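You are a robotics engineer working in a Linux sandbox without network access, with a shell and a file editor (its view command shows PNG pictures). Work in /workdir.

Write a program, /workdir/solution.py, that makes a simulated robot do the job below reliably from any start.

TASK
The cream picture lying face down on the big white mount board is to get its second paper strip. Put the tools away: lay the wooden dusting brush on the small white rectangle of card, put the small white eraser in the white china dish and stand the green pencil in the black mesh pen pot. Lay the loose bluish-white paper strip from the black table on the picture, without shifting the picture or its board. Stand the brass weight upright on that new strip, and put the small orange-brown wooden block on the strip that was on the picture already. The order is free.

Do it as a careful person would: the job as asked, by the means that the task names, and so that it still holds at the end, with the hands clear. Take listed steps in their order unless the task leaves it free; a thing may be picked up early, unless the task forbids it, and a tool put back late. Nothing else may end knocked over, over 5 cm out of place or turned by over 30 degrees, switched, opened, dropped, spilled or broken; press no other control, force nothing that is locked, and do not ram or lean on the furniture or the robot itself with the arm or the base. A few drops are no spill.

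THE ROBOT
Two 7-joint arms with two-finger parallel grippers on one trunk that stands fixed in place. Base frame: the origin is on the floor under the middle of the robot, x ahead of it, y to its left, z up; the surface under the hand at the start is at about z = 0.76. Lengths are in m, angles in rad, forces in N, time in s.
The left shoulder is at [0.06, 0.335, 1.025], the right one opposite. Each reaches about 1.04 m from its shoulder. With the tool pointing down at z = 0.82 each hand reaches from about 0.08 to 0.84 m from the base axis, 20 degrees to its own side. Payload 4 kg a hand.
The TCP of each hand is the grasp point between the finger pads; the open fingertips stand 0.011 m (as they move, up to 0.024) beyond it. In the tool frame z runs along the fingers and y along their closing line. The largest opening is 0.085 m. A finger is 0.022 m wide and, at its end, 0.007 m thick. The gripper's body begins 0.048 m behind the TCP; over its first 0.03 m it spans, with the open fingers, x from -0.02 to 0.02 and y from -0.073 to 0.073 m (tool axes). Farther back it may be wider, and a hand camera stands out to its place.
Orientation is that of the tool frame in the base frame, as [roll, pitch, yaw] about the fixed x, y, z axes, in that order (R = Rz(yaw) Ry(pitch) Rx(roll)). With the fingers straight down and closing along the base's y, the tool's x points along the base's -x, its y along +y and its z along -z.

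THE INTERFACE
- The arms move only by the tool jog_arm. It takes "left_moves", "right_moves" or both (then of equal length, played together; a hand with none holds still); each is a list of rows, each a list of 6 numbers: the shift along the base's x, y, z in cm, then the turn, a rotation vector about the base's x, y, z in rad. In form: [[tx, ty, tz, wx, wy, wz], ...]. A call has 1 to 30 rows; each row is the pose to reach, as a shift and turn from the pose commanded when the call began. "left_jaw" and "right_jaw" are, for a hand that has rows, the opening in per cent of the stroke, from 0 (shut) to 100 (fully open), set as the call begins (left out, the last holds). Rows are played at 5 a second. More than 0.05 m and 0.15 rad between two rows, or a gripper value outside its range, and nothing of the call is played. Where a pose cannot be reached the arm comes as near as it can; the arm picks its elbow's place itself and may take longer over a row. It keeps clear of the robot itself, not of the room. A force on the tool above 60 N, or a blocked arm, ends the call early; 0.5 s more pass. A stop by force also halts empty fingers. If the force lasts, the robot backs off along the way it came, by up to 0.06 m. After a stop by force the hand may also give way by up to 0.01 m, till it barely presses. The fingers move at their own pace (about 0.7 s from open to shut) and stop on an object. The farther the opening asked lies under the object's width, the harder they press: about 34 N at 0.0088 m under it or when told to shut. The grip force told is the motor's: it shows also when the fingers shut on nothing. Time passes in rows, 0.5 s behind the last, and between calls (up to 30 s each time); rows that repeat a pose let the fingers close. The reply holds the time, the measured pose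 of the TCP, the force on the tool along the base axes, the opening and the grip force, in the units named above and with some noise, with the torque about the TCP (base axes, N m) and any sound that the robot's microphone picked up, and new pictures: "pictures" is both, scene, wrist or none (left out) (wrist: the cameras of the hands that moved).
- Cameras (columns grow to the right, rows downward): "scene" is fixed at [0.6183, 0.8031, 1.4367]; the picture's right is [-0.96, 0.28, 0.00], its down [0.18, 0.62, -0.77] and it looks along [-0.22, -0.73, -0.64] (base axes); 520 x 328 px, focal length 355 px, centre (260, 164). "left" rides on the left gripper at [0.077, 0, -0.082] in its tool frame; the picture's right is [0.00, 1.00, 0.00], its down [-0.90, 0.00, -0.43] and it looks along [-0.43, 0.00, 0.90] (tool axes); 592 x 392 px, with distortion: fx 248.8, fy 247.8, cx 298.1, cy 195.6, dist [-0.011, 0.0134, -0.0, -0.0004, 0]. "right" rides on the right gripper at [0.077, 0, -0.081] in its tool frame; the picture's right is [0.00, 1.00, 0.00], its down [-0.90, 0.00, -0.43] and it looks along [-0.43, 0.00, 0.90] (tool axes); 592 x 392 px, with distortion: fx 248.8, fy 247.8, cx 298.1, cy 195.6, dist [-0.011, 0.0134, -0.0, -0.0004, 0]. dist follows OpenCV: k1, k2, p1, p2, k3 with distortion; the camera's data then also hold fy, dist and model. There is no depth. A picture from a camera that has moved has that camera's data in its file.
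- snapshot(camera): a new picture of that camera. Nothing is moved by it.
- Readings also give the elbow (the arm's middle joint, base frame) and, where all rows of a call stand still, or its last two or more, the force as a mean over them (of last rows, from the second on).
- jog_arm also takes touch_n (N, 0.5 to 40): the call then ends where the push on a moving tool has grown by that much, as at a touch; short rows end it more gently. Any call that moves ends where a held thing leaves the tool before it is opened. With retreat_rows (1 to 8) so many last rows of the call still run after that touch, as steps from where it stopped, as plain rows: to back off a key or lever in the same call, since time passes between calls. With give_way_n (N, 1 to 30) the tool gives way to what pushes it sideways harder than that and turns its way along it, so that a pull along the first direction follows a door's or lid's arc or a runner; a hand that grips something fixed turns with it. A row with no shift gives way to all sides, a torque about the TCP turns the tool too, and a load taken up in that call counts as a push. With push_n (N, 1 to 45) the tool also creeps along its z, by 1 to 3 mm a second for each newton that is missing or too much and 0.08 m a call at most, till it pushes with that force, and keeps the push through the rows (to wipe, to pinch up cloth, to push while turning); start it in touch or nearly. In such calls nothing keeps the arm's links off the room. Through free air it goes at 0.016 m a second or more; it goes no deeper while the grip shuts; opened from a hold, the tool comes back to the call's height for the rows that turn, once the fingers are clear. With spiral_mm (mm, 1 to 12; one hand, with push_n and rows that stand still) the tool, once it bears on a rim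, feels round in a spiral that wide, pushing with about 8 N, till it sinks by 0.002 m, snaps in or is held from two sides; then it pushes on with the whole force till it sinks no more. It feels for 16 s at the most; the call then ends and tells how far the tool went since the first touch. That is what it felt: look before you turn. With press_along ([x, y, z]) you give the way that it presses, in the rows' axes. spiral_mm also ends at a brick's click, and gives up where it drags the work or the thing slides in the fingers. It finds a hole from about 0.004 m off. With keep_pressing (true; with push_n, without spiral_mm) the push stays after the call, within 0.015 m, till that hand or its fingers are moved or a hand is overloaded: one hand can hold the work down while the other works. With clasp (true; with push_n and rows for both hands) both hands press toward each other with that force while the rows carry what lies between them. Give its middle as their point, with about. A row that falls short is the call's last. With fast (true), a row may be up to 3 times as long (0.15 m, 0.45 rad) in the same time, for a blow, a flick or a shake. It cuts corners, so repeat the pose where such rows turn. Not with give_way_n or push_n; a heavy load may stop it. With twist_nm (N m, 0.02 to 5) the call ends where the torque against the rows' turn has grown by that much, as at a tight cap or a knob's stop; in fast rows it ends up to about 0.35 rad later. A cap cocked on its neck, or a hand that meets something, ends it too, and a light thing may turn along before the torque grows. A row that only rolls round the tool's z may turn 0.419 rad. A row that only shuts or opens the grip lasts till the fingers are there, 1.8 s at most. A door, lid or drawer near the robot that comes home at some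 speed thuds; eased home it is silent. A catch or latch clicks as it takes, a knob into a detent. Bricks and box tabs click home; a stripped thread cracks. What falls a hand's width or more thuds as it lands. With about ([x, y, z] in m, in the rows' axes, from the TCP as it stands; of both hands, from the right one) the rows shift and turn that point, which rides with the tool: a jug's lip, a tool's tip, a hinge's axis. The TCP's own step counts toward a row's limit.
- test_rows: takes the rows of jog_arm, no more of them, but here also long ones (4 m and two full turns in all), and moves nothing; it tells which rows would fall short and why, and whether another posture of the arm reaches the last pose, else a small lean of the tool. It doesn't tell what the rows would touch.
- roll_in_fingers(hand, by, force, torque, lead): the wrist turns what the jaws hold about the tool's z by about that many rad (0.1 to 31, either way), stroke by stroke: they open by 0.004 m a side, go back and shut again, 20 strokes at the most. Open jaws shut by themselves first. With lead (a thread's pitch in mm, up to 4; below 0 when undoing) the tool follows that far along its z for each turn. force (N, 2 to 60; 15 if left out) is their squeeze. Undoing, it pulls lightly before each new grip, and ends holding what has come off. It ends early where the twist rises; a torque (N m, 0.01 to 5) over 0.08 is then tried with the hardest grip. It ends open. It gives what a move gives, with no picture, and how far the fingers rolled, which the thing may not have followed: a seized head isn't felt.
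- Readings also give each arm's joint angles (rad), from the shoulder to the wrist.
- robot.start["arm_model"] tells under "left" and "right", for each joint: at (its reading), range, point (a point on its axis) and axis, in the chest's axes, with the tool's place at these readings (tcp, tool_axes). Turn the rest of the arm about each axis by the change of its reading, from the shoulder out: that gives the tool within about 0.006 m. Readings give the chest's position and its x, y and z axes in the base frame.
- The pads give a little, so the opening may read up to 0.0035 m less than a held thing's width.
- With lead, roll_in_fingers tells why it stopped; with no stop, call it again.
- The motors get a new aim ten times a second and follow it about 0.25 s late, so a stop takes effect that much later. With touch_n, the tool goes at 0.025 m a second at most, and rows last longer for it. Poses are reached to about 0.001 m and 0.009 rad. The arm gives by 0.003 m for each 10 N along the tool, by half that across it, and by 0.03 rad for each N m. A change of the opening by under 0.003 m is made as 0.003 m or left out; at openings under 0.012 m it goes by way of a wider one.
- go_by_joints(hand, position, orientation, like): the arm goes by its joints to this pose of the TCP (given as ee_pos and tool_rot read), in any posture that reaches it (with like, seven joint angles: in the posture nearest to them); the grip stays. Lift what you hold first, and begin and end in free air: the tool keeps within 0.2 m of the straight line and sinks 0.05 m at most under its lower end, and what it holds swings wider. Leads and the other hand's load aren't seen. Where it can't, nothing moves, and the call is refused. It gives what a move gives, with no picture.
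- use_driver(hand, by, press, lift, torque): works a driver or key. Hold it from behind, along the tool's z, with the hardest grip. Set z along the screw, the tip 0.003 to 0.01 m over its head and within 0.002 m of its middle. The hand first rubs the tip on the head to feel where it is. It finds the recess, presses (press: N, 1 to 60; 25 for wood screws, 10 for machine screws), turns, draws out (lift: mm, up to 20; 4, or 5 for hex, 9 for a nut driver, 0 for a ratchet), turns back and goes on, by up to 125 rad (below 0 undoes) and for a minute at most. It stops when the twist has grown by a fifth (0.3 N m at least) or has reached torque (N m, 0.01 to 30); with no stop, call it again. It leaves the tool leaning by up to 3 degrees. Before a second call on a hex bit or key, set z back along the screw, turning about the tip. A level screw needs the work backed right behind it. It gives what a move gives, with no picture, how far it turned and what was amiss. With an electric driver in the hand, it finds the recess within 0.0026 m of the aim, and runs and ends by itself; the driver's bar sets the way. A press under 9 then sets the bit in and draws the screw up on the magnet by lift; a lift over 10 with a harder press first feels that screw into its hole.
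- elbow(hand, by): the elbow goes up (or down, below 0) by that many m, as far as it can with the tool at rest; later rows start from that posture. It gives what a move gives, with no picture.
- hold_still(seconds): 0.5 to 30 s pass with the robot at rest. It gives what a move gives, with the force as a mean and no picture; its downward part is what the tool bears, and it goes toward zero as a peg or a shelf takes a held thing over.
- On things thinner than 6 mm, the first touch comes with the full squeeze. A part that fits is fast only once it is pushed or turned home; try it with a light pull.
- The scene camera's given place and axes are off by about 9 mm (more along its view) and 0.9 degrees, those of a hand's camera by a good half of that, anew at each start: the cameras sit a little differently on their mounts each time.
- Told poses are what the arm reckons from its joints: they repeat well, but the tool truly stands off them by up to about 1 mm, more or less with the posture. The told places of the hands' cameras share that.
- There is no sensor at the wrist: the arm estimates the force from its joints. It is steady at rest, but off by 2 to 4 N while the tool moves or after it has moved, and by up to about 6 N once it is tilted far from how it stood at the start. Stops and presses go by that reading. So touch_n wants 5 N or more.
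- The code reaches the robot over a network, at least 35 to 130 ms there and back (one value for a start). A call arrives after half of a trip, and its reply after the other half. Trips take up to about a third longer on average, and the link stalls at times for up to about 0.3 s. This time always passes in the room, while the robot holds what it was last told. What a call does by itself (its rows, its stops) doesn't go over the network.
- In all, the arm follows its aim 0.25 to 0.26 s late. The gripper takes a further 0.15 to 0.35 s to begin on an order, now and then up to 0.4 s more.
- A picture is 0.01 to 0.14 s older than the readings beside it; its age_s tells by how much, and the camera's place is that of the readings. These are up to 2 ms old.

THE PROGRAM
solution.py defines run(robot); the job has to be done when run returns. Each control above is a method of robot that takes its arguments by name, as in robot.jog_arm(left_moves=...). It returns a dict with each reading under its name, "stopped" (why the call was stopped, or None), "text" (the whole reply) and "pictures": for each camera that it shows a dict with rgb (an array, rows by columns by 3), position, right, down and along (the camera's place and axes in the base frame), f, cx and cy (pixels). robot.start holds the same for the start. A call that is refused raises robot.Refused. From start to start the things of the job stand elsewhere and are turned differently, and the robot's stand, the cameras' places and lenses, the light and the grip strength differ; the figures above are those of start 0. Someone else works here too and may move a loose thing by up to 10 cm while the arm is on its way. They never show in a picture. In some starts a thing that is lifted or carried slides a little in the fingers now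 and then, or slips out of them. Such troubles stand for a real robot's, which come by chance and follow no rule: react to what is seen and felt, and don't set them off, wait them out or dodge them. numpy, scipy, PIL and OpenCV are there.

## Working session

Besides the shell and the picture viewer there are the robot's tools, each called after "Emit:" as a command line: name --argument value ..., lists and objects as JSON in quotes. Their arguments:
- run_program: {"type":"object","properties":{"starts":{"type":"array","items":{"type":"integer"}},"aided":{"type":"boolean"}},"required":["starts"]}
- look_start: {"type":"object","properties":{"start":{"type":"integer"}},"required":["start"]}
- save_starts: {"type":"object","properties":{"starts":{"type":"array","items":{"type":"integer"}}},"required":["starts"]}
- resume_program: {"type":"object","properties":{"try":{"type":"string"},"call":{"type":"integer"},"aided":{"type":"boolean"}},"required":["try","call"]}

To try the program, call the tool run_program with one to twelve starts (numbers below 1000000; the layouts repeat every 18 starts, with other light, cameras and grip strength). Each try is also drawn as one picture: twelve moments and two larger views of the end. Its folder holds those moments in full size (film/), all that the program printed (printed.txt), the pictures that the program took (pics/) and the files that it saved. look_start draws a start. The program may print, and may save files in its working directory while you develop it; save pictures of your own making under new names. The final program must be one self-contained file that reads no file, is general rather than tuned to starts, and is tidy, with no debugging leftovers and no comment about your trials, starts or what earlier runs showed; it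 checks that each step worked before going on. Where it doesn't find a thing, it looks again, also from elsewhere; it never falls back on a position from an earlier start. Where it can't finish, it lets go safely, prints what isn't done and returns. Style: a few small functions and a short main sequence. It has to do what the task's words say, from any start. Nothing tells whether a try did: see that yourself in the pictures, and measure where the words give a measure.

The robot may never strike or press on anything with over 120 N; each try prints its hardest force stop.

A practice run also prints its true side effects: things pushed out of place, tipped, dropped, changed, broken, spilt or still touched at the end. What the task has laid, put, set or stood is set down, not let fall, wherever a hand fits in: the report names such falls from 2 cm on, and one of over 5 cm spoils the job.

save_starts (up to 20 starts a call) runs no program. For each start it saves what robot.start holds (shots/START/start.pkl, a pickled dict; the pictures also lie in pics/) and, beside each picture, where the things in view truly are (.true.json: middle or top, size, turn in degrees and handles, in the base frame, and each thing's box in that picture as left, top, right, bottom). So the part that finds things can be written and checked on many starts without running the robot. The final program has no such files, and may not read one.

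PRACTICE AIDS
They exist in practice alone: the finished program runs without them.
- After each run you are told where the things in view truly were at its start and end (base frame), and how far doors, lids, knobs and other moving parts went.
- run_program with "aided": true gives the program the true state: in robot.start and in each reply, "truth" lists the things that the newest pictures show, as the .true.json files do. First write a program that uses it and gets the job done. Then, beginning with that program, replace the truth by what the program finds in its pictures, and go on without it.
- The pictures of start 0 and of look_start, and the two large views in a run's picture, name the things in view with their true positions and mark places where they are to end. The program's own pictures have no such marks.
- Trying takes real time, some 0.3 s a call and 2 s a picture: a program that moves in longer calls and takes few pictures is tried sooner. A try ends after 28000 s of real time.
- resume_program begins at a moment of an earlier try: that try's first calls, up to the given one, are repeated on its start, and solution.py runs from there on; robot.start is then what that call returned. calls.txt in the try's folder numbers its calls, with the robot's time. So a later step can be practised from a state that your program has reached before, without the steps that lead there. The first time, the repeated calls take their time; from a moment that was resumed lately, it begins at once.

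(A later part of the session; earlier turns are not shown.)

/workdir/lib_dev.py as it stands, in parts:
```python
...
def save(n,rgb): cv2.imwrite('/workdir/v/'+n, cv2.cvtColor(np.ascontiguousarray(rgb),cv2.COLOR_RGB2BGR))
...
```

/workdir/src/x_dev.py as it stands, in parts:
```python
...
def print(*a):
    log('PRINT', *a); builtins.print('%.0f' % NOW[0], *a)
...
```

```bash
cd /workdir && cat src/d_jobs.py
```

```text
# ---------------------------------------------------------------- taking and setting down

@dataclass
class Hold:
    """A place to take a thing: how far along it, how wide it is there, and the fingertips' height."""
    along: float
    width: float
    tips: float
    cost: float = 0.0

    @property
    def opening(self):
        return self.width + 0.02

    def grips(self, kind, tilt):
        """Costs and tool poses in the thing's frame: for taking it with a sideways tilt, and once it is held."""
        tilted = Pose(UP * abs(tilt) * 0.008, turn([tilt, 0, 0]))
        for yaw, pitch in product(np.arange(0, 6.28, np.pi if kind.period else np.pi / 8), np.arange(-6, 7) * 0.13):
            rot = attitude(yaw, pitch)
            tips = [self.along, 0, self.tips + 0.011 * abs(np.sin(pitch)) + 0.004 * np.cos(pitch)]
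            grip = Pose(tips - rot[:, 2] * (finger_reach(self.width) - 0.004), rot)
            yield self.cost + abs(pitch) + pitch ** 2, tilted @ grip, grip


@dataclass
class Job:
    """A thing, its home, how it shows there, and how far from the home's middle its ends may lie."""
    words: str
    do: Callable
    thing: Kind
    home: Kind
    placed: Kind
    slack: tuple
    holds: tuple = ()
    rests: Callable = None


class Plan(NamedTuple):
    cost: float
    arm: Arm = None
    pick: Pose = None
    grip: Pose = None
    hold: Hold = None
    rest: Pose = None


def strain(bench, arm, pose, opening, *ignored):
    """How awkward a pose is; infinite where it is out of reach or the hand would touch something."""
    if not (arm.reaches(*pose) and arm.reaches(*pose.raised(0.03))):
        return np.inf
    gap = bench.clearance(pose.place(hand_points(opening)), *ignored).min()
    wrist = pose.pos - arm.hand * pose.rot[:, 2]
    crossing = ramp(-arm.side * wrist[1], -0.3, 0.7)
    return 0.004 / gap + 0.06 * abs(arm.split(*pose)[1]) + crossing if gap > 0.002 else np.inf


def choose(bench, job, whim):
    """The easiest pairing of arm, grip and resting place; whim varies the choice where it keeps failing."""
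    thing, home = bench.frame(job.thing), bench.frame(job.home)
    ignored = [job.thing, DISH] if job.home is DISH else [job.thing]
    best = Plan(np.inf)
    for tilt in (0, 0.08, -0.08, 0.16, -0.16) if job.thing.period else (0,):
        plans = [Plan(cost + whim * np.random.rand() + strain(bench, arm, thing @ pick, hold.opening, job.thing),
                      arm, pick, grip, hold)
                 for arm, hold in product(bench.arms, job.holds) for cost, pick, grip in hold.grips(job.thing, tilt)]
        for plan in sorted(plans, key=lambda plan: plan.cost):
            for cost, rest in job.rests(plan.hold):
                if plan.cost + cost < best.cost:
                    cost += plan.cost + strain(bench, plan.arm, home @ rest @ plan.grip, plan.hold.opening, *ignored)
                    best = plan._replace(cost=cost, rest=rest) if cost < best.cost else best
        if best.arm:
            return best
    raise Setback(f"no hand can take the {job.thing.name} to the {job.home.name}")


def approach(bench, kind, plan, opening):
    """Bring the fingers just above a thing, looking from ever closer; gives the pose to take it at."""
    def sighted():
        view = bench.view(plan.arm)
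        true_to_fingers(view)
        moved = 0 if kind is NEW_STRIP else bench.locate(view, kind)
        if moved is None or moved > 0.015:
            raise Setback(f"the {kind.name} is not where it was")
        return bench.frame(kind) @ plan.pick

    bench.travel(plan.arm, bench.frame(kind) @ plan.pick)
    plan.arm.move(*map(sighted().raised, (0.11, 0.06)), step=0.025, opening=max(opening, 0.05))
    pose = sighted()
    plan.arm.move(pose.raised(0.05), opening=opening)
    return pose


def take(bench, kind, plan):
    arm = plan.arm
    pose = approach(bench, kind, plan, plan.hold.opening)
    arm.move(pose, step=0.005, touch_n=8)
    if np.linalg.norm(arm.pos - pose.pos) > 0.003:
        raise Setback(f"the fingers did not get down to the {kind.name}")
    arm.grip(0)
    if not arm.holds(plan.hold.width):
        arm.grip(plan.hold.opening)
        raise Setback(f"the fingers did not close on the {kind.name}")
    body = lattice(np.multiply([(-0.5, -0.5, 0), (0.5, 0.5, 1)], kind.size))
    arm.load = [(body - plan.grip.pos) @ plan.grip.rot]
    return pose


def carry(bench, kind, plan, goal):
    """Take the load to above the goal, no higher than what stands in the way demands; False if that fails."""
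    arm = plan.arm
    points = np.concatenate([hand_points(plan.hold.width), *arm.load])

    def headroom(pose):
        for lift in np.arange(0, 0.25, 0.004):
            lifted = Pose(arm.within_reach(*pose.raised(lift)), pose.rot).place(points)
            if lifted[:, 2].min() > TABLE_Z + 0.022 and bench.clearance(lifted, kind).min() > 0.01:
                break
        return lift

    way = [arm.pose] + arm.path([goal], 0.02)
    lifts = ndimage.maximum_filter1d([headroom(pose) for pose in way], 5)
    return arm.move(*map(Pose.raised, way, lifts), step=0.022) and arm.holds(plan.hold.width)


def lower(plan, goal):
    """Bring the load down until it all but rests, without pressing on what it comes to lie on; False if that fails."""
    arm = plan.arm
    if np.linalg.norm((arm.pos - goal.pos)[:2]) > 0.002:
        arm.move(goal.raised(arm.pos[2] - goal.pos[2]), step=0.015)
    if arm.move(goal.raised(0.012), step=0.005, touch_n=7):
        arm.move(goal.raised(0.003), step=0.001, touch_n=5)
    return arm.holds(plan.hold.width) and np.linalg.norm(arm.pos - goal.pos) < 0.02


def stayed(bench, arm, kind):
    """Look whether the place that the hand is over has stayed put; the pot shows only to the other hand."""
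    if kind is POT:
        arm = bench.other(arm)
        bench.swing(arm, bench.vantage(arm, bench.at[POT].pos, 0.45, (1.0, 1.1, 1.2)))
    return (bench.locate(bench.view(arm), kind) or 0) < 0.012


def deliver(bench, job, plan):
    """Bring the load down at its home, following the home if that is moved."""
    def goal():
        return bench.frame(job.home) @ plan.rest @ plan.grip

    for _ in range(4):
        if not carry(bench, job.thing, plan, goal()):
            break
        if stayed(bench, plan.arm, job.home):
            if not lower(plan, goal()):
                break
            if job.home is not POT or stayed(bench, plan.arm, POT):
                return
    raise Setback(f"the {job.thing.name} did not get to the {job.home.name}")


def transfer(bench, job, whim):
    """Take a thing to its home; where that goes wrong, set it back before letting go."""
    plan = choose(bench, job, whim)
    arm, origin = plan.arm, take(bench, job.thing, plan)
    try:
        deliver(bench, job, plan)
        body = bench.frame(job.home) @ plan.rest
        bench.at[job.placed] = Sighting(on_table(body.pos), bearing(body.rot[:, 0]))
    except Setback:
        if arm.holds(plan.hold.width) and carry(bench, job.thing, plan, origin):
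            lower(plan, origin)
        bench.at[job.thing].pos = on_table(arm.pose.place(arm.load[0].mean(0)))
        raise
    finally:
        arm.load = []
        arm.grip(plan.hold.width + 0.014)
        arm.move(arm.pose.raised(0.03), step=0.012)


# ---------------------------------------------------------------- the paper strip

def over_strip(bench, kind, goal, along, opening, whim):
    """Bring the easier hand above a place along the strip; gives the arm and its poses there and at the goal."""
    lean, end = turn([0, np.copysign(0.01, along), 0]), Pose(goal.pos, turn(UP * goal.yaw))
    grips = [Pose(np.array([along, 0, finger_reach(opening)]), lean @ attitude(side * np.pi / 2)) for side in (1, -1)]
    plan = min((Plan(whim * np.random.rand() + strain(bench, arm, bench.frame(kind) @ grip, opening)
                     + strain(bench, arm, end @ grip, opening), arm, grip)
                for arm, grip in product(bench.arms, grips)), key=lambda plan: plan.cost)
    if plan.cost == np.inf:
        raise Setback("no hand can move the strip to its place")
    return plan.arm, approach(bench, kind, plan, opening), end @ plan.pick


def touch_down(arm, pose, force):
    if arm.move(pose.raised(0.008), step=0.005, touch_n=8):
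        arm.move(pose.raised(-0.008), step=0.002, touch_n=5)
    if abs(arm.pos[2] - pose.pos[2]) > 0.005:
        raise Setback("the fingers did not get down to the strip")
    arm.jog([STILL] * 2, push_n=force)


def gather(arm, pose, outward, span):
    """Push the strip's end up into an arch of that span and lift it; False if it slips.

    The outer fingertip stays on the table while the inner one tips up, so that the arch stays round."""
    touch_down(arm, pose, 8)
    arm.jog([STILL] * 6, 0.063, push_n=8)
    for tilt, opening in ((0.032, 0.057), (0.052, span)):
        arm.jog([[0, 0, 0, *np.cross(UP, outward) * tilt * share] for share in (0.5, 1, 1)], push_n=7)
        arm.jog([STILL] * 5, opening, push_n=7)
    return arm.move(Pose(arm.pos + UP * 0.014, pose.rot), step=0.004)


def guide(bench, kind, goal, end, whim):
    """Take the strip by one end (1 or -1) and glide it to the goal; gives where it was let go."""
    along, span = end * (STRIP.size[0] / 2 - 0.04 - 0.006 * whim), 0.0525 - 0.008 * whim
    arm, start, finish = over_strip(bench, kind, goal, along, STROKE, whim)
    finish = finish.raised(finger_reach(span) - finger_reach(STROKE))
    try:
        if gather(arm, start, end * heading(bench.at[kind].yaw), span) and arm.move(finish.raised(0.022), step=0.012):
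            arm.move(finish.raised(0.009), step=0.004)
    finally:
        arm.grip(STROKE)
        arm.move(arm.pose.raised(0.04), step=0.01)
    return Sighting(on_table(arm.pos) - along * heading(goal.yaw), goal.yaw)


def ease_back(bench, kind, end, distance, whim):
    """Slide the strip towards one end (1 or -1) with the shut fingers resting on that end; gives its new place."""
    goal = Sighting(bench.at[kind].at(end * distance), bench.at[kind].yaw)
    arm, start, finish = over_strip(bench, kind, goal, end * (STRIP.size[0] / 2 - 0.01), 0.0, whim)
    try:
        touch_down(arm, start, 5)
        arm.move(finish.raised(arm.pos[2] - finish.pos[2]), step=0.006, push_n=5)
    finally:
        arm.move(arm.pose.raised(0.04), step=0.01)
    return goal


def lay_strip(bench, job, whim):
    """Bring the strip to beside the first one, never pressing on the picture.

    It is drawn by its front end if that is on the table, or pushed by its back end once the front is on the
    picture; where neither end can be taken, it is first eased back."""
    kind = NEW_STRIP if NEW_STRIP in bench.at else STRIP
    board, first, strip = bench.at[BOARD], bench.at[OLD_STRIP], bench.at[kind]
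    along, across, _ = first.offset(board.pos)
    goal = Sighting(first.at(along, np.copysign(0.072, across)), strip.yaw + wrap(first.yaw - strip.yaw, np.pi))
    way = np.sign(strip.offset(goal.pos)[0])
    front, back = (BOARD.outside(board, strip.at(end * STRIP.size[0] / 2)) for end in (way, -way))
    if WEIGHT in bench.at and kind.outside(strip, bench.at[WEIGHT].pos) < 0:
        raise Setback("the weight stands on the strip")
    if front > 0.02:
        place = guide(bench, kind, goal, way, whim)
    elif front < -0.07 and back > 0.095:
        place = guide(bench, kind, goal, -way, whim)
    elif back > -0.015:
        place = ease_back(bench, kind, -way, 0.045 - front if back > 0.095 else 0.115 - back, whim)
    else:
        raise Setback("the strip cannot be taken without shifting the picture")
    bench.at[STRIP], bench.at[NEW_STRIP] = strip, place


# ---------------------------------------------------------------- the jobs

def lengthwise(shifts, rolls=(0,)):
    """Costs and poses for lying along a flat thing near its middle; a rolled thing comes down on one edge."""
    return [(3 * (abs(shift) + abs(skew) + abs(roll)),
             Pose(np.array([shift, 0, 0.029 * abs(roll)]), turn(UP * (flip + skew)) @ turn([roll, 0, 0])))
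            for shift, roll, skew, flip in product(shifts, rolls, (0, 0.12, -0.12), (0, np.pi))]


def any_way_round(hold):
    return [(0.0, Pose(np.zeros(3), turn(UP * yaw))) for yaw in np.arange(0, 6.28, np.pi / 12)]


def on_end(hold):
    """Poses for the pencil on the pot's floor, leaning away from the hand."""
    rot = turn([0, -np.copysign(np.pi / 2 - 0.35, hold.along), 0])
    foot = np.array([-np.copysign(PENCIL.size[0] / 2, hold.along), 0, PENCIL.size[2] / 2])
    standing = Pose([-np.copysign(0.015, hold.along), 0, 0.003] - rot @ foot, rot)
    return [(cost, pose @ standing) for cost, pose in any_way_round(hold)]


JOBS = [
    Job("lay the brush on the card", transfer, BRUSH, CARD, BRUSH, (0.085, 0.025),
        (Hold(-0.035, 0.02, 0.002), Hold(0.04, 0.054, 0.002, 0.5)),
        lambda hold: lengthwise([0], np.arange(-4, 5) * 0.1)),
    Job("put the eraser in the dish", transfer, ERASER, DISH, DISHED_ERASER, (0.06, 0.06),
        (Hold(0, 0.017, 0.0035),), any_way_round),
    Job("put the block on the first strip", transfer, BLOCK, OLD_STRIP, BLOCK, (0.13, 0.014),
        (Hold(0, 0.02, 0.004), Hold(-0.02, 0.02, 0.004, 0.3), Hold(0.02, 0.02, 0.004, 0.3)),
        lambda hold: lengthwise([0, 0.05, -0.05])),
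    Job("lay the second strip on the picture", lay_strip, STRIP, BOARD, NEW_STRIP, (0.155, 0.07)),
    Job("stand the weight on the second strip", transfer, WEIGHT, NEW_STRIP, WEIGHT, (0.11, 0.012),
        (Hold(0, 0.05, 0.004), Hold(0, 0.024, 0.024, 1.0)), any_way_round),
    Job("stand the pencil in the pot", transfer, PENCIL, POT, POTTED_PENCIL, (0.06, 0.06),
        (Hold(-0.055, 0.0075, -0.0018), Hold(0.05, 0.0075, -0.0018)), on_end),
]


def is_home(bench, job):
    """Whether both ends of the thing were last seen within its home."""
    if job.placed not in bench.at:
        return False
    half = (job.placed.size[0] - job.placed.size[1]) / 2
    ends = np.array([bench.at[job.placed].at(along) for along in (-half, half)])
    return (np.abs(bench.at[job.home].offset(ends)[:, :2]) < job.slack).all()


def shows_done(bench, job):
    bench.locate(bench.find(job.thing, job.placed), job.home)
    return is_home(bench, job)


def see_through(bench, job):
    """Work at a job until a fresh look shows it done."""
    if is_home(bench, job) and shows_done(bench, job):
        return
    for whim in np.linspace(0, 1, 8) ** 2:
        try:
            job.do(bench, job, whim)
        except Setback as trouble:
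            print(f"Setback: {trouble}.")
            bench.find(job.home)
        if shows_done(bench, job):
            return
        print(f"Still to do: {job.words}.")
    raise Setback("it went wrong too often")


def work_round(bench):
    """Go through the jobs, leaving out those whose home is not ready; gives those that are not done."""
    undone = []
    for job in JOBS:
        try:
            if any(job.home is earlier.placed for earlier in undone):
                raise Setback(f"the {job.home.name} is not in its place")
            see_through(bench, job)
        except Setback as trouble:
            print(f"Could not {job.words}: {trouble}.")
            undone.append(job)
    return undone


def run(robot):
    bench, undone = Bench(robot), JOBS
    try:
        bench.survey()
        work_round(bench)
        undone = work_round(bench)
        for arm in bench.arms:
            bench.park(arm)
    except Setback as trouble:
        print(f"Stopping: {trouble}.")
    print("Not done: " + "; ".join(job.words for job in undone) + "." if undone else "All done.")
```

```bash
cd /workdir && cat src/a_motion.py
```

```text
"""Tidy the framing table, lay the second paper strip on the picture and weigh both strips down."""
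from contextlib import suppress
from dataclasses import dataclass
from functools import cache
from itertools import chain, product
from typing import Callable, NamedTuple

import cv2
import numpy as np
from scipy import ndimage
from scipy.optimize import least_squares, minimize
from scipy.spatial.transform import Rotation

TABLE_Z = 0.76
STROKE = 0.085
STILL = [0] * 6
UP = np.array([0.0, 0.0, 1.0])
FINGERS_DOWN = np.diag([1.0, -1.0, -1.0])


class Setback(Exception):
    """A step did not work out; it may be tried again after a new look."""


# ---------------------------------------------------------------- geometry

def turn(vector):
    return Rotation.from_rotvec(vector).as_matrix()


def wrap(angle, period=2 * np.pi):
    return (angle + period / 2) % period - period / 2


def heading(yaw):
    return np.array([np.cos(yaw), np.sin(yaw), 0.0])


def bearing(vector):
    return np.arctan2(vector[1], vector[0])


def on_table(point):
    return np.array([*point[:2], TABLE_Z])


def attitude(yaw, pitch=0.0):
    """Tool axes with the camera's side towards yaw and the fingers leaning that way by pitch."""
    return turn(UP * yaw) @ turn([0, -pitch, 0]) @ FINGERS_DOWN


class Pose(NamedTuple):
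    pos: np.ndarray
    rot: np.ndarray

    def __matmul__(self, inner):
        return Pose(self.place(inner.pos), self.rot @ inner.rot)

    def place(self, points):
        return self.pos + points @ self.rot.T

    def raised(self, height):
        return Pose(self.pos + UP * height, self.rot)


def finger_reach(opening):
    """How far the fingertips stand beyond the TCP; they swing on 57 mm links."""
    return np.sqrt(0.057 ** 2 - ((opening - 0.0125) / 2) ** 2) - 0.0326


def hand_boxes(opening):
    """The hand as boxes (low corner, high corner) in tool axes; the first six are the fingers."""
    tip, half = finger_reach(opening), opening / 2
    boxes = []
    for width, thick, back, front in ((0.011, 0.008, 0.02, 0), (0.012, 0.014, 0.038, 0.02), (0.02, 0.032, 0.06, 0.038)):
        boxes += [[(-width, half, tip - back), (width, half + thick, tip - front)],
                  [(-width, -half - thick, tip - back), (width, -half, tip - front)]]
    return np.array(boxes + [[(-0.02, -0.075, -0.095), (0.02, 0.075, -0.044)],
                             [(-0.047, -0.047, -0.35), (0.047, 0.047, -0.07)],
                             [(0.04, -0.028, -0.13), (0.11, 0.028, -0.062)],
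                             [(-0.085, -0.048, -0.2), (-0.04, 0.048, -0.11)]])


def lattice(box):
    """Points that fill a box, at most 2 cm apart."""
    return np.array(list(product(*(np.linspace(a, b, int((b - a) / 0.02) + 2) for a, b in zip(*box)))))


@cache
def hand_points(opening):
    return np.concatenate([lattice(box) for box in hand_boxes(opening)])


# ---------------------------------------------------------------- moving

class Arm:
    """One arm: its readings, its reach and its moves to absolute poses."""

    def __init__(self, robot, name):
        self.robot, self.name = robot, name
        model = robot.start["arm_model"][name]
        joints = np.array(model["point"])
        self.shoulder = joints[1] + robot.start["chest position"]
        self.upper, self.fore = np.linalg.norm(joints[[3, 5]] - joints[[1, 3]], axis=1)
        self.hand = np.linalg.norm(model["tcp"] - joints[5])
        self.sense = np.sign(model["axis"][0][2])
        self.side = np.sign(self.shoulder[1])
        self.mount = np.zeros(6)
        self.load = []
        self.read(robot.start)

    def read(self, reply):
        self.pos = np.array(reply[self.name + "_ee_pos"])
        self.rot = Rotation.from_euler("xyz", reply[self.name + "_tool_rot"]).as_matrix()
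        self.pose = Pose(self.pos, self.rot)
        self.opening = reply[self.name + "_gripper_width"]
        self.joints = reply[self.name + "_joint angles"]
        self.stopped = reply["stopped"]

    def split(self, pos, rot):
        """An attitude as its lean from the vertical and its twist from the arm's own direction."""
        axis = np.cross(-UP, rot[:, 2])
        lean = axis / max(np.linalg.norm(axis), 1e-9) * np.arccos(np.clip(-rot[2, 2], -1, 1))
        yaw = bearing((turn(-lean) @ rot)[:, 0])
        return lean, wrap(yaw - bearing(pos - self.hand * rot[:, 2] - self.shoulder))

    def join(self, state):
        """The pose within reach for a place, a lean and a twist."""
        pos, lean, twist = state[:3], turn(state[3:6]), state[6]
        rot = lean @ attitude(twist + bearing(pos + self.hand * lean[:, 2] - self.shoulder))
        return Pose(self.within_reach(pos, rot), rot)

    def within_reach(self, pos, rot):
        """The place nearest to pos at which the arm is neither stretched, folded up nor bent backwards."""
        span = pos - self.hand * rot[:, 2] - self.shoulder
        out, height = np.hypot(*span[:2]), span[2]
        folded, stretched = np.sqrt(np.maximum(np.square([0.26, self.upper + self.fore - 0.008]) - height ** 2, 0))
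        upright = 0.12 * self.upper + np.sqrt(max(self.fore ** 2 - (0.993 * self.upper - height) ** 2, 0))
        return pos + heading(bearing(span)) * (np.clip(out, max(folded, upright), stretched) - out)

    def posture(self, pos, rot):
        """Joint angles for a pose, with the elbow straight above the line from shoulder to wrist."""
        span = pos - self.hand * rot[:, 2] - self.shoulder
        cosine = (span @ span - self.upper ** 2 - self.fore ** 2) / (2 * self.upper * self.fore)
        elbow = np.arccos(np.clip(cosine, -1, 1))
        lift = np.arctan2(np.hypot(*span[:2]), span[2]) - np.angle(self.upper + self.fore * np.exp(1j * elbow))
        wrist = (turn(UP * bearing(span)) @ turn([0, lift + elbow, 0])).T @ rot @ turn(UP * np.pi)
        swivel = wrap(bearing(wrist[:, 2]), np.pi)
        wrist = turn(-UP * swivel) @ wrist
        bend, roll = np.arctan2(wrist[0, 2], wrist[2, 2]), np.arctan2(wrist[1, 0], wrist[1, 1])
        return np.array([-bearing(span), lift, 0, elbow, swivel, bend, roll]) * np.resize([-self.sense, 1], 7)

    def reaches(self, pos, rot):
        return (np.allclose(self.within_reach(pos, rot), pos) and abs(self.split(pos, rot)[1]) < 2.7
                and (np.abs(self.posture(pos, rot)[5:]) < [1.95, 2.8]).all())

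    def path(self, waypoints, step):
        """Poses from here through the waypoints; the wrist never twists across its end stop."""
        lean, twist = self.split(self.pos, self.rot)
        wrist_roll = self.sense * (self.joints[6] + self.joints[4] * np.cos(self.joints[5]))
        state = np.r_[self.pos, lean, wrist_roll + wrap(twist - wrist_roll)]
        poses = []
        for pos, rot in waypoints:
            goal = np.hstack([pos, *self.split(pos, rot)])
            fine = [self.join(between) for between in np.linspace(state, goal, 41)]
            cost = [max(np.linalg.norm(p - q) / step, Rotation.from_matrix(r @ s.T).magnitude() / 0.135)
                    for (p, r), (q, s) in zip(fine, fine[1:])]
            spent = np.r_[0, np.cumsum(np.add(cost, 1e-6))]
            marks = np.interp(np.linspace(0, spent[-1], int(spent[-1]) + 2)[1:], spent, np.linspace(0, 1, 41))
            poses += [self.join(state + (goal - state) * mark) for mark in marks]
            state = goal
        return poses

    def row(self, pos, rot):
        return np.r_[(pos - self.pos) * 100, Rotation.from_matrix(rot @ self.rot.T).as_rotvec()].tolist()

    def jog(self, rows, opening=None, **options):
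        if opening is not None:
            options[self.name + "_jaw"] = float(np.clip(opening / STROKE * 100, 0, 100))
        try:
            self.read(self.robot.jog_arm(**{self.name + "_moves": rows}, **options))
        except self.robot.Refused as refusal:
            raise Setback(f"a move was refused: {refusal}") from refusal

    def move(self, *waypoints, step=0.04, opening=None, **options):
        """Follow the waypoints; False if the move was stopped on the way."""
        poses = self.path(waypoints, step)
        while poses:
            rows = [self.row(*pose) for pose in poses[:30]]
            count = next((i for i, row in enumerate(rows) if np.linalg.norm(row[3:]) > 2.6), len(rows))
            self.jog(rows[:count], opening, **options)
            if self.stopped:
                return False
            poses, opening = poses[count:], None
        return True

    def grip(self, opening):
        self.jog([STILL], opening)

    def swing(self, pos, rot):
        """Go by the joints into the usual posture for a pose, or else along a straight line."""
        angles, joints = Rotation.from_matrix(rot).as_euler("xyz").tolist(), self.posture(pos, rot).tolist()
        try:
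            self.read(self.robot.go_by_joints(hand=self.name, position=pos.tolist(), orientation=angles, like=joints))
        except self.robot.Refused:
            self.move(Pose(pos, rot))
        if self.stopped:
            raise Setback(f"the {self.name} arm was stopped on its way")

    def holds(self, width):
        return abs(self.opening - width) < 0.005
```

View /workdir/runs/046_start89/film.png

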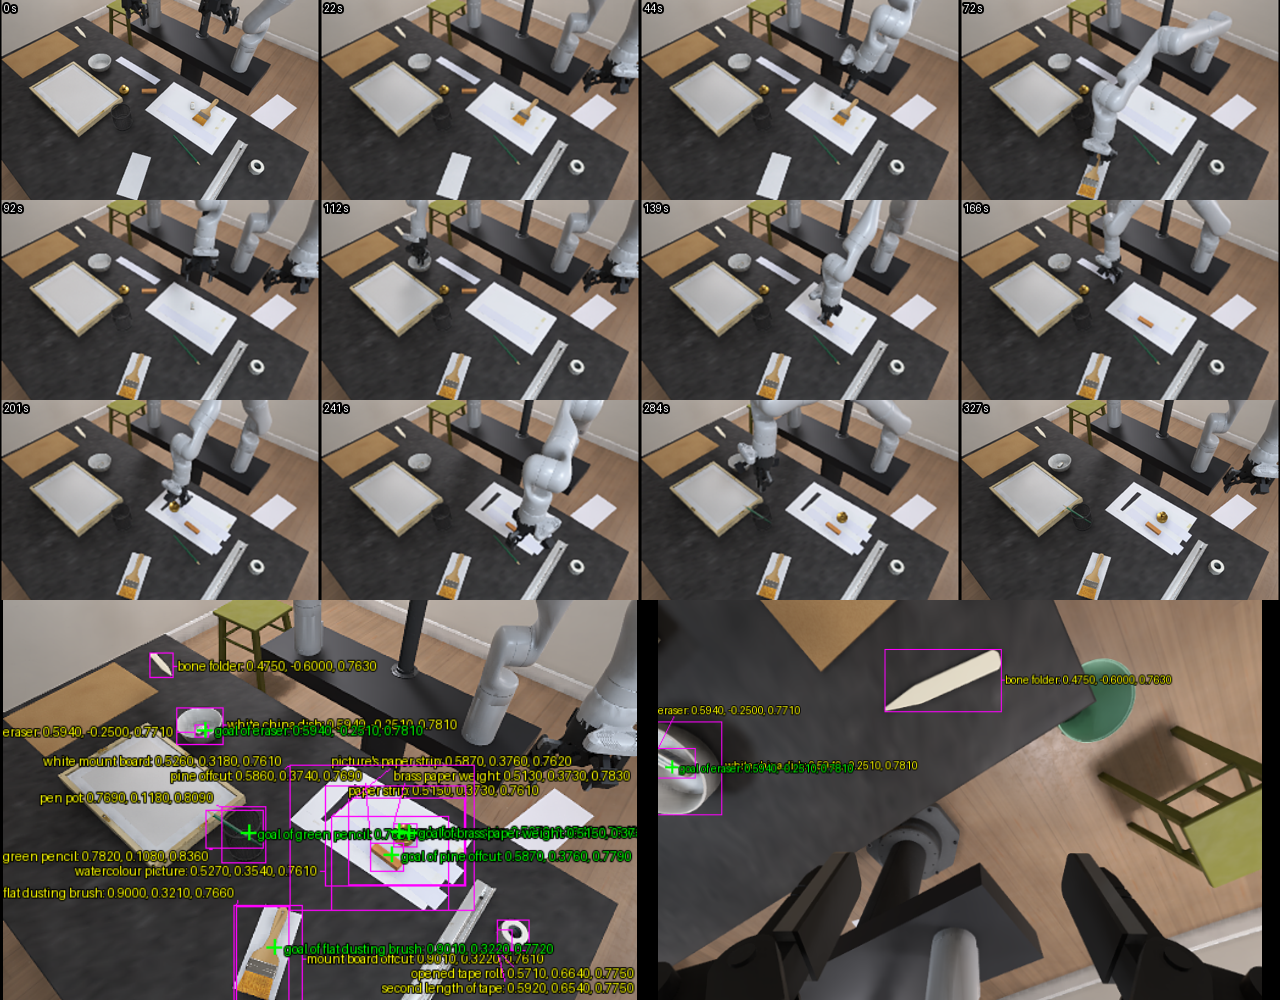

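```bash
cd /workdir && cut -c1-200 runs/046_start89/calls.txt | sed -n 60,150p; ls runs/046_start89/pics | grep png | tr '\n' ' '
```

```text
60 130.2 s jog_arm
61 131.4 s jog_arm
62 135.1 s jog_arm
63 135.2 s snapshot
64 136.4 s jog_arm
65 138.8 s jog_arm
66 139.9 s jog_arm
67 141.1 s jog_arm
68 142.2 s jog_arm
69 147.0 s go_by_joints
70 148.4 s jog_arm
71 148.4 s snapshot
72 151.2 s go_by_joints
73 151.3 s snapshot
74 153.2 s jog_arm
75 153.2 s snapshot
76 154.1 s jog_arm
77 156.5 s jog_arm
78 158.7 s jog_arm
79 159.7 s jog_arm
80 162.0 s jog_arm
81 163.2 s jog_arm
82 166.0 s jog_arm
83 167.1 s jog_arm
84 168.9 s jog_arm
85 170.2 s jog_arm
86 176.8 s jog_arm
87 178.2 s jog_arm
88 179.5 s jog_arm
89 180.9 s jog_arm
90 182.4 s jog_arm
91 183.7 s jog_arm
92 185.3 s go_by_joints
93 185.4 s snapshot
94 190.5 s go_by_joints
95 190.6 s snapshot
96 192.2 s jog_arm
97 192.3 s snapshot
98 193.1 s jog_arm
99 195.9 s jog_arm
100 197.7 s jog_arm
101 201.5 s jog_arm
102 202.8 s jog_arm
103 204.0 s jog_arm
104 205.2 s jog_arm
105 207.0 s go_by_joints
106 208.3 s jog_arm
107 208.4 s snapshot
108 209.6 s go_by_joints
109 209.7 s snapshot
110 215.0 s go_by_joints
111 215.1 s snapshot
112 216.7 s jog_arm
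113 216.8 s snapshot
114 217.6 s jog_arm
115 220.4 s jog_arm
116 222.2 s jog_arm
117 225.4 s jog_arm
118 225.5 s snapshot
119 226.7 s jog_arm
120 227.9 s jog_arm
121 230.2 s jog_arm
122 231.4 s jog_arm
123 232.6 s jog_arm
124 233.9 s jog_arm
125 235.8 s go_by_joints
126 237.0 s jog_arm
127 237.1 s snapshot
128 241.4 s go_by_joints
129 241.4 s snapshot
130 243.4 s jog_arm
131 243.4 s snapshot
132 244.9 s jog_arm
133 247.4 s jog_arm
134 248.6 s jog_arm
135 254.7 s jog_arm
136 260.5 s go_by_joints
137 260.5 s snapshot
138 261.4 s jog_arm
139 265.9 s jog_arm
140 268.3 s jog_arm
141 269.1 s go_by_joints
142 269.1 s snapshot
143 270.4 s jog_arm
144 271.5 s jog_arm
145 272.3 s jog_arm
146 277.9 s go_by_joints
147 279.1 s jog_arm
148 284.1 s go_by_joints
149 285.6 s jog_arm
150 285.7 s snapshot
000_left.png 000_right.png 000_scene.png 005_right.png 007_right.png 011_left.png 013_left.png 017_right.png 022_left.png 025_left.png 027_left.png 034_left.png 044_left.png 048_right.png 050_right.png 058_right.png 069_right.png 073_left.png 075_left.png 081_left.png 091_left.png 093_left.png 095_left.png 116_left.png 119_left.png 121_left.png 132_left.png 134_left.png 137_left.png 139_left.png 144_left.png 154_left.png 157_left.png 159_left.png 166_right.png 172_right.png 181_left.png 183_left.png 186_right.png 190_left.png 192_left.png 194_left.png 196_left.png 198_left.png 200_left.png 202_left.png 204_left.png 206_left.png 208_left.png 210_left.png 212_left.png 214_left.png 217_left.png 219_left.png 221_left.png 223_left.png 225_left.png 
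```

```bash
cd /workdir && cat src/c_bench.py
```

```text
# ---------------------------------------------------------------- keeping track of the table

CAMERA = np.array([0.077, 0.0, -0.082])
CELL = 0.005
GRID = table_grid(np.arange(0.1, 1.1, CELL), np.arange(-0.7, 0.8, CELL))
CLUTTER_HEIGHT = 0.032
FLOORS = {BOARD: 0.0015, CARD: 0.001, DISH: 0.004}
TWINS = {OLD_STRIP: NEW_STRIP, NEW_STRIP: OLD_STRIP}
CLOSE_LOOKS = {ERASER: SLEEVE}


class Places(dict):
    def __missing__(self, kind):
        raise Setback(f"the {kind.name} has not been found")


class Bench:
    """Where things are, and the looks that keep this up to date."""

    def __init__(self, robot):
        self.robot = robot
        self.arms = [Arm(robot, "left"), Arm(robot, "right")]
        self.at = Places()
        self.clutter = np.ones(GRID.shape[:2])

    def other(self, arm):
        return self.arms[arm is self.arms[0]]

    def frame(self, kind):
        """A thing's pose, with the origin on what it lies on."""
        place = self.at[kind]
        floor = max((height for under, height in FLOORS.items()
                     if under in self.at and under.outside(self.at[under], place.pos) < 0), default=0)
        return Pose(place.at(0, 0, floor), turn(UP * place.yaw))

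    def clearance(self, points, *ignored):
        """How far each point is from everything that stands on the table."""
        cells = np.moveaxis((points - GRID[0, 0])[..., :2] / CELL, -1, 0)
        height = points[..., 2] - TABLE_Z
        aside = ndimage.map_coordinates(self.clutter, cells, order=1, mode="nearest")
        gaps = [np.maximum(aside, height - CLUTTER_HEIGHT)]
        gaps += [np.maximum(kind.outside(place, points), height - kind.size[2])
                 for kind, place in self.at.items() if kind.size[2] > 0.005 and kind not in ignored]
        return np.min(gaps, axis=0)

    def safe(self, pose):
        """The pose, raised if need be until the hand can swing over everything."""
        tallest = max(kind.size[2] for kind in [POT, *self.at])
        lowest = pose.place(hand_points(0.02))[:, 2].min()
        return pose.raised(max(TABLE_Z + tallest + 0.06 - lowest, 0))

    def swing(self, arm, pose):
        """Take an empty hand up, and over to a place above the pose."""
        above = self.safe(arm.pose)
        if above.pos[2] > arm.pos[2] + 0.005:
            arm.move(above)
        pos, rot = self.safe(pose)
        arm.swing(arm.within_reach(pos, rot), rot)
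        if arm.opening < STROKE - 0.005:
            arm.grip(STROKE)

    def park(self, arm):
        rest = Pose(arm.shoulder + [0.34, arm.side * 0.25, 0], attitude(arm.side * 0.6))
        if np.linalg.norm(arm.pos - rest.pos) > 0.05:
            self.swing(arm, rest)

    def travel(self, arm, pose):
        self.park(self.other(arm))
        self.swing(arm, pose)

    def view(self, arm):
        return View(self.robot.snapshot(camera=arm.name)["pictures"][arm.name], arm)

    def vantage(self, arm, point, distance, pitches=(0.2, 0.0, 0.4, -0.2, 0.6, -0.4, 0.8, -0.6, 1.0), aside=0.0):
        """A pose that has the point in good view of the hand's camera."""
        for pitch in pitches:
            rot = attitude(bearing(point - arm.shoulder) + aside, pitch)
            pose = self.safe(Pose(point - rot @ (CAMERA + distance * np.array([-0.25, 0, 0.97])), rot))
            if arm.reaches(*pose):
                break
        return pose

    def look_at(self, point, distance=0.3, aside=0.0, far_hand=False):
        arm = sorted(self.arms, key=lambda arm: np.linalg.norm(point - arm.shoulder))[far_hand]
        self.travel(arm, self.vantage(arm, point, distance, aside=aside))
        return self.view(arm)

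    def sweep(self):
        """Views straight down that cover the table within reach."""
        for arm, out in product(self.arms[::-1], (0.53, 0.72)):
            rot = attitude(0, 0.3 if out < 0.6 else 0.44)
            self.travel(arm, Pose([out, 0.04 + arm.side * 0.26, TABLE_Z + 0.4] - rot @ CAMERA, rot))
            yield self.view(arm)

    def allowed(self, kind, places):
        """Where a thing may be, to tell it from others that look much like it."""
        fit = np.full(places.shape[:-1], True)
        if kind.host:
            host, margin = kind.host
            fit &= host.outside(self.at[host], places) < margin
        if kind in (ERASER, STRIP):
            fit &= self.clearance(places, ERASER) > 0.004
        if kind in TWINS:
            fit &= np.abs(self.at[BOARD].offset(places)[..., 1]) < 0.08
        if TWINS.get(kind) in self.at:
            fit &= kind.outside(self.at[TWINS[kind]], places) > 0.01
        return fit

    def match(self, view, kind, centre, radius):
        found = search(view, kind, centre, radius, lambda places: self.allowed(kind, places))
        if found.score > 0.4 * kind.least:
            found = refine(view, kind, found)
            found.score *= self.allowed(kind, found.pos[None])[0]
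        return found

    def locate(self, view, kind, known=None, radius=0.13):
        """Find a thing at or near its last known place; gives how far it has moved, or None."""
        known = known or self.at[kind]
        near = refine(view, kind, known)
        if near.seen < 0.2:
            return None
        found = self.match(view, kind, known.pos, radius)
        enough = max(found.score - 0.05, 0.8 * kind.least * max(near.seen, 0.5))
        if near.score > enough and self.allowed(kind, near.pos[None])[0]:
            found = near
        elif found.score < kind.least:
            return None
        if kind in CLOSE_LOOKS and (closer := refine(view, CLOSE_LOOKS[kind], found)).score > CLOSE_LOOKS[kind].least:
            found = closer
        turned = wrap(found.yaw - known.yaw, kind.period) if kind.period else 0.0
        self.at[kind] = Sighting(found.pos, known.yaw + turned, found.score)
        return np.linalg.norm(found.pos - known.pos) + abs(turned) * kind.radius

    def spot(self, views, kind):
        """Find a thing anywhere in the views."""
        best = max((self.match(view, kind, view.eye, 0.4) for view in views), key=lambda found: found.score)
        if best.score > kind.least:
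            self.at[kind] = best
        return best.score > kind.least

    def find(self, kind, placed=None):
        """Look for a thing, also as it shows once placed: where it was, from other sides and all over the table.

        The more exacting of its looks is tried first, as the other may fit a part of it."""
        looks = list(dict.fromkeys([placed or kind, kind]))
        lasts = [self.at[look] for look in looks if look in self.at]
        sides = ((0.3, 0), (0.36, 0, True), (0.36, 0.9), (0.36, -0.9))
        spots = (np.array([x, y, TABLE_Z]) for y, x in product((0.4, 0.15, -0.1, -0.35), (0.4, 0.6, 0.8)))
        near = ((self.look_at(last.pos, *side), last) for last, side in product(lasts, sides))
        far = ((view, None) for view in chain(self.sweep(), map(self.look_at, spots)))
        for view, last in chain(near, far):
            for look in sorted(looks, key=lambda look: -look.least):
                if self.locate(view, look, last, 0.2) is not None if last else self.spot([view], look):
                    for former in set(looks) - {look}:
                        self.at.pop(former, None)
                    return view
        raise Setback(f"the {kind.name} is nowhere to be seen")

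    def map_clutter(self, views):
        """Distances from whatever else shows pale on the black table."""
        points = GRID + UP * 0.025
        seen = np.array([view.sample(view.clear, points) > 0.99 for view in views])
        pale = np.array([view.sample(view.value, points) > 105 for view in views])
        solid = (pale | ~seen).all(0) & seen.any(0)
        for kind, place in self.at.items():
            solid &= kind.outside(place, GRID) > 0.02
        patches, _ = ndimage.label(solid)
        solid &= np.bincount(patches.ravel())[patches] * CELL ** 2 > 0.001
        solid = ndimage.binary_fill_holes(ndimage.binary_closing(solid, iterations=3))
        self.clutter = (ndimage.distance_transform_edt(~solid) - 0.5) * CELL

    def survey(self):
        pictures = self.robot.start["pictures"]
        views = [View(pictures[arm.name], arm) for arm in self.arms] + list(self.sweep())
        if not self.spot(views, BOARD):
            self.find(BOARD)
        for arm, distance, aside in zip(self.arms[::-1], (0.36, 0.3), (0.0, -1.3)):
            self.travel(arm, self.vantage(arm, self.at[BOARD].pos, distance, aside=aside))
            views.append(self.view(arm))
        self.at[BOARD] = calibrate(views, self.at[BOARD])
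        for kind in (CARD, STRIP, OLD_STRIP, DISH, POT, WEIGHT, BLOCK, PENCIL, BRUSH, ERASER):
            if kind is ERASER:
                self.map_clutter(views)
            if not self.spot(views, kind):
                with suppress(Setback):
                    self.find(kind)
```

```bash
cd /workdir && python3 - <<'E'
from PIL import Image
d='runs/046_start89/'
names=['film/07_166s.png','film/08_201s.png','pics/095_left.png','pics/116_left.png','pics/119_left.png','pics/121_left.png','pics/132_left.png','pics/134_left.png','pics/137_left.png']
W,H=592,392
im=Image.new('RGB',(W*3,H*3))
for i,n in enumerate(names):
    a=Image.open(d+n).convert('RGB'); print(n,a.size)
    a=a.resize((W,H))
    im.paste(a,(i%3*W,i//3*H))
im.save('/tmp/m89.png')
E
```

```text
film/07_166s.png (640, 400)
film/08_201s.png (640, 400)
pics/095_left.png (592, 392)
pics/116_left.png (592, 392)
pics/119_left.png (592, 392)
pics/121_left.png (592, 392)
pics/132_left.png (592, 392)
pics/134_left.png (592, 392)
pics/137_left.png (592, 392)
```

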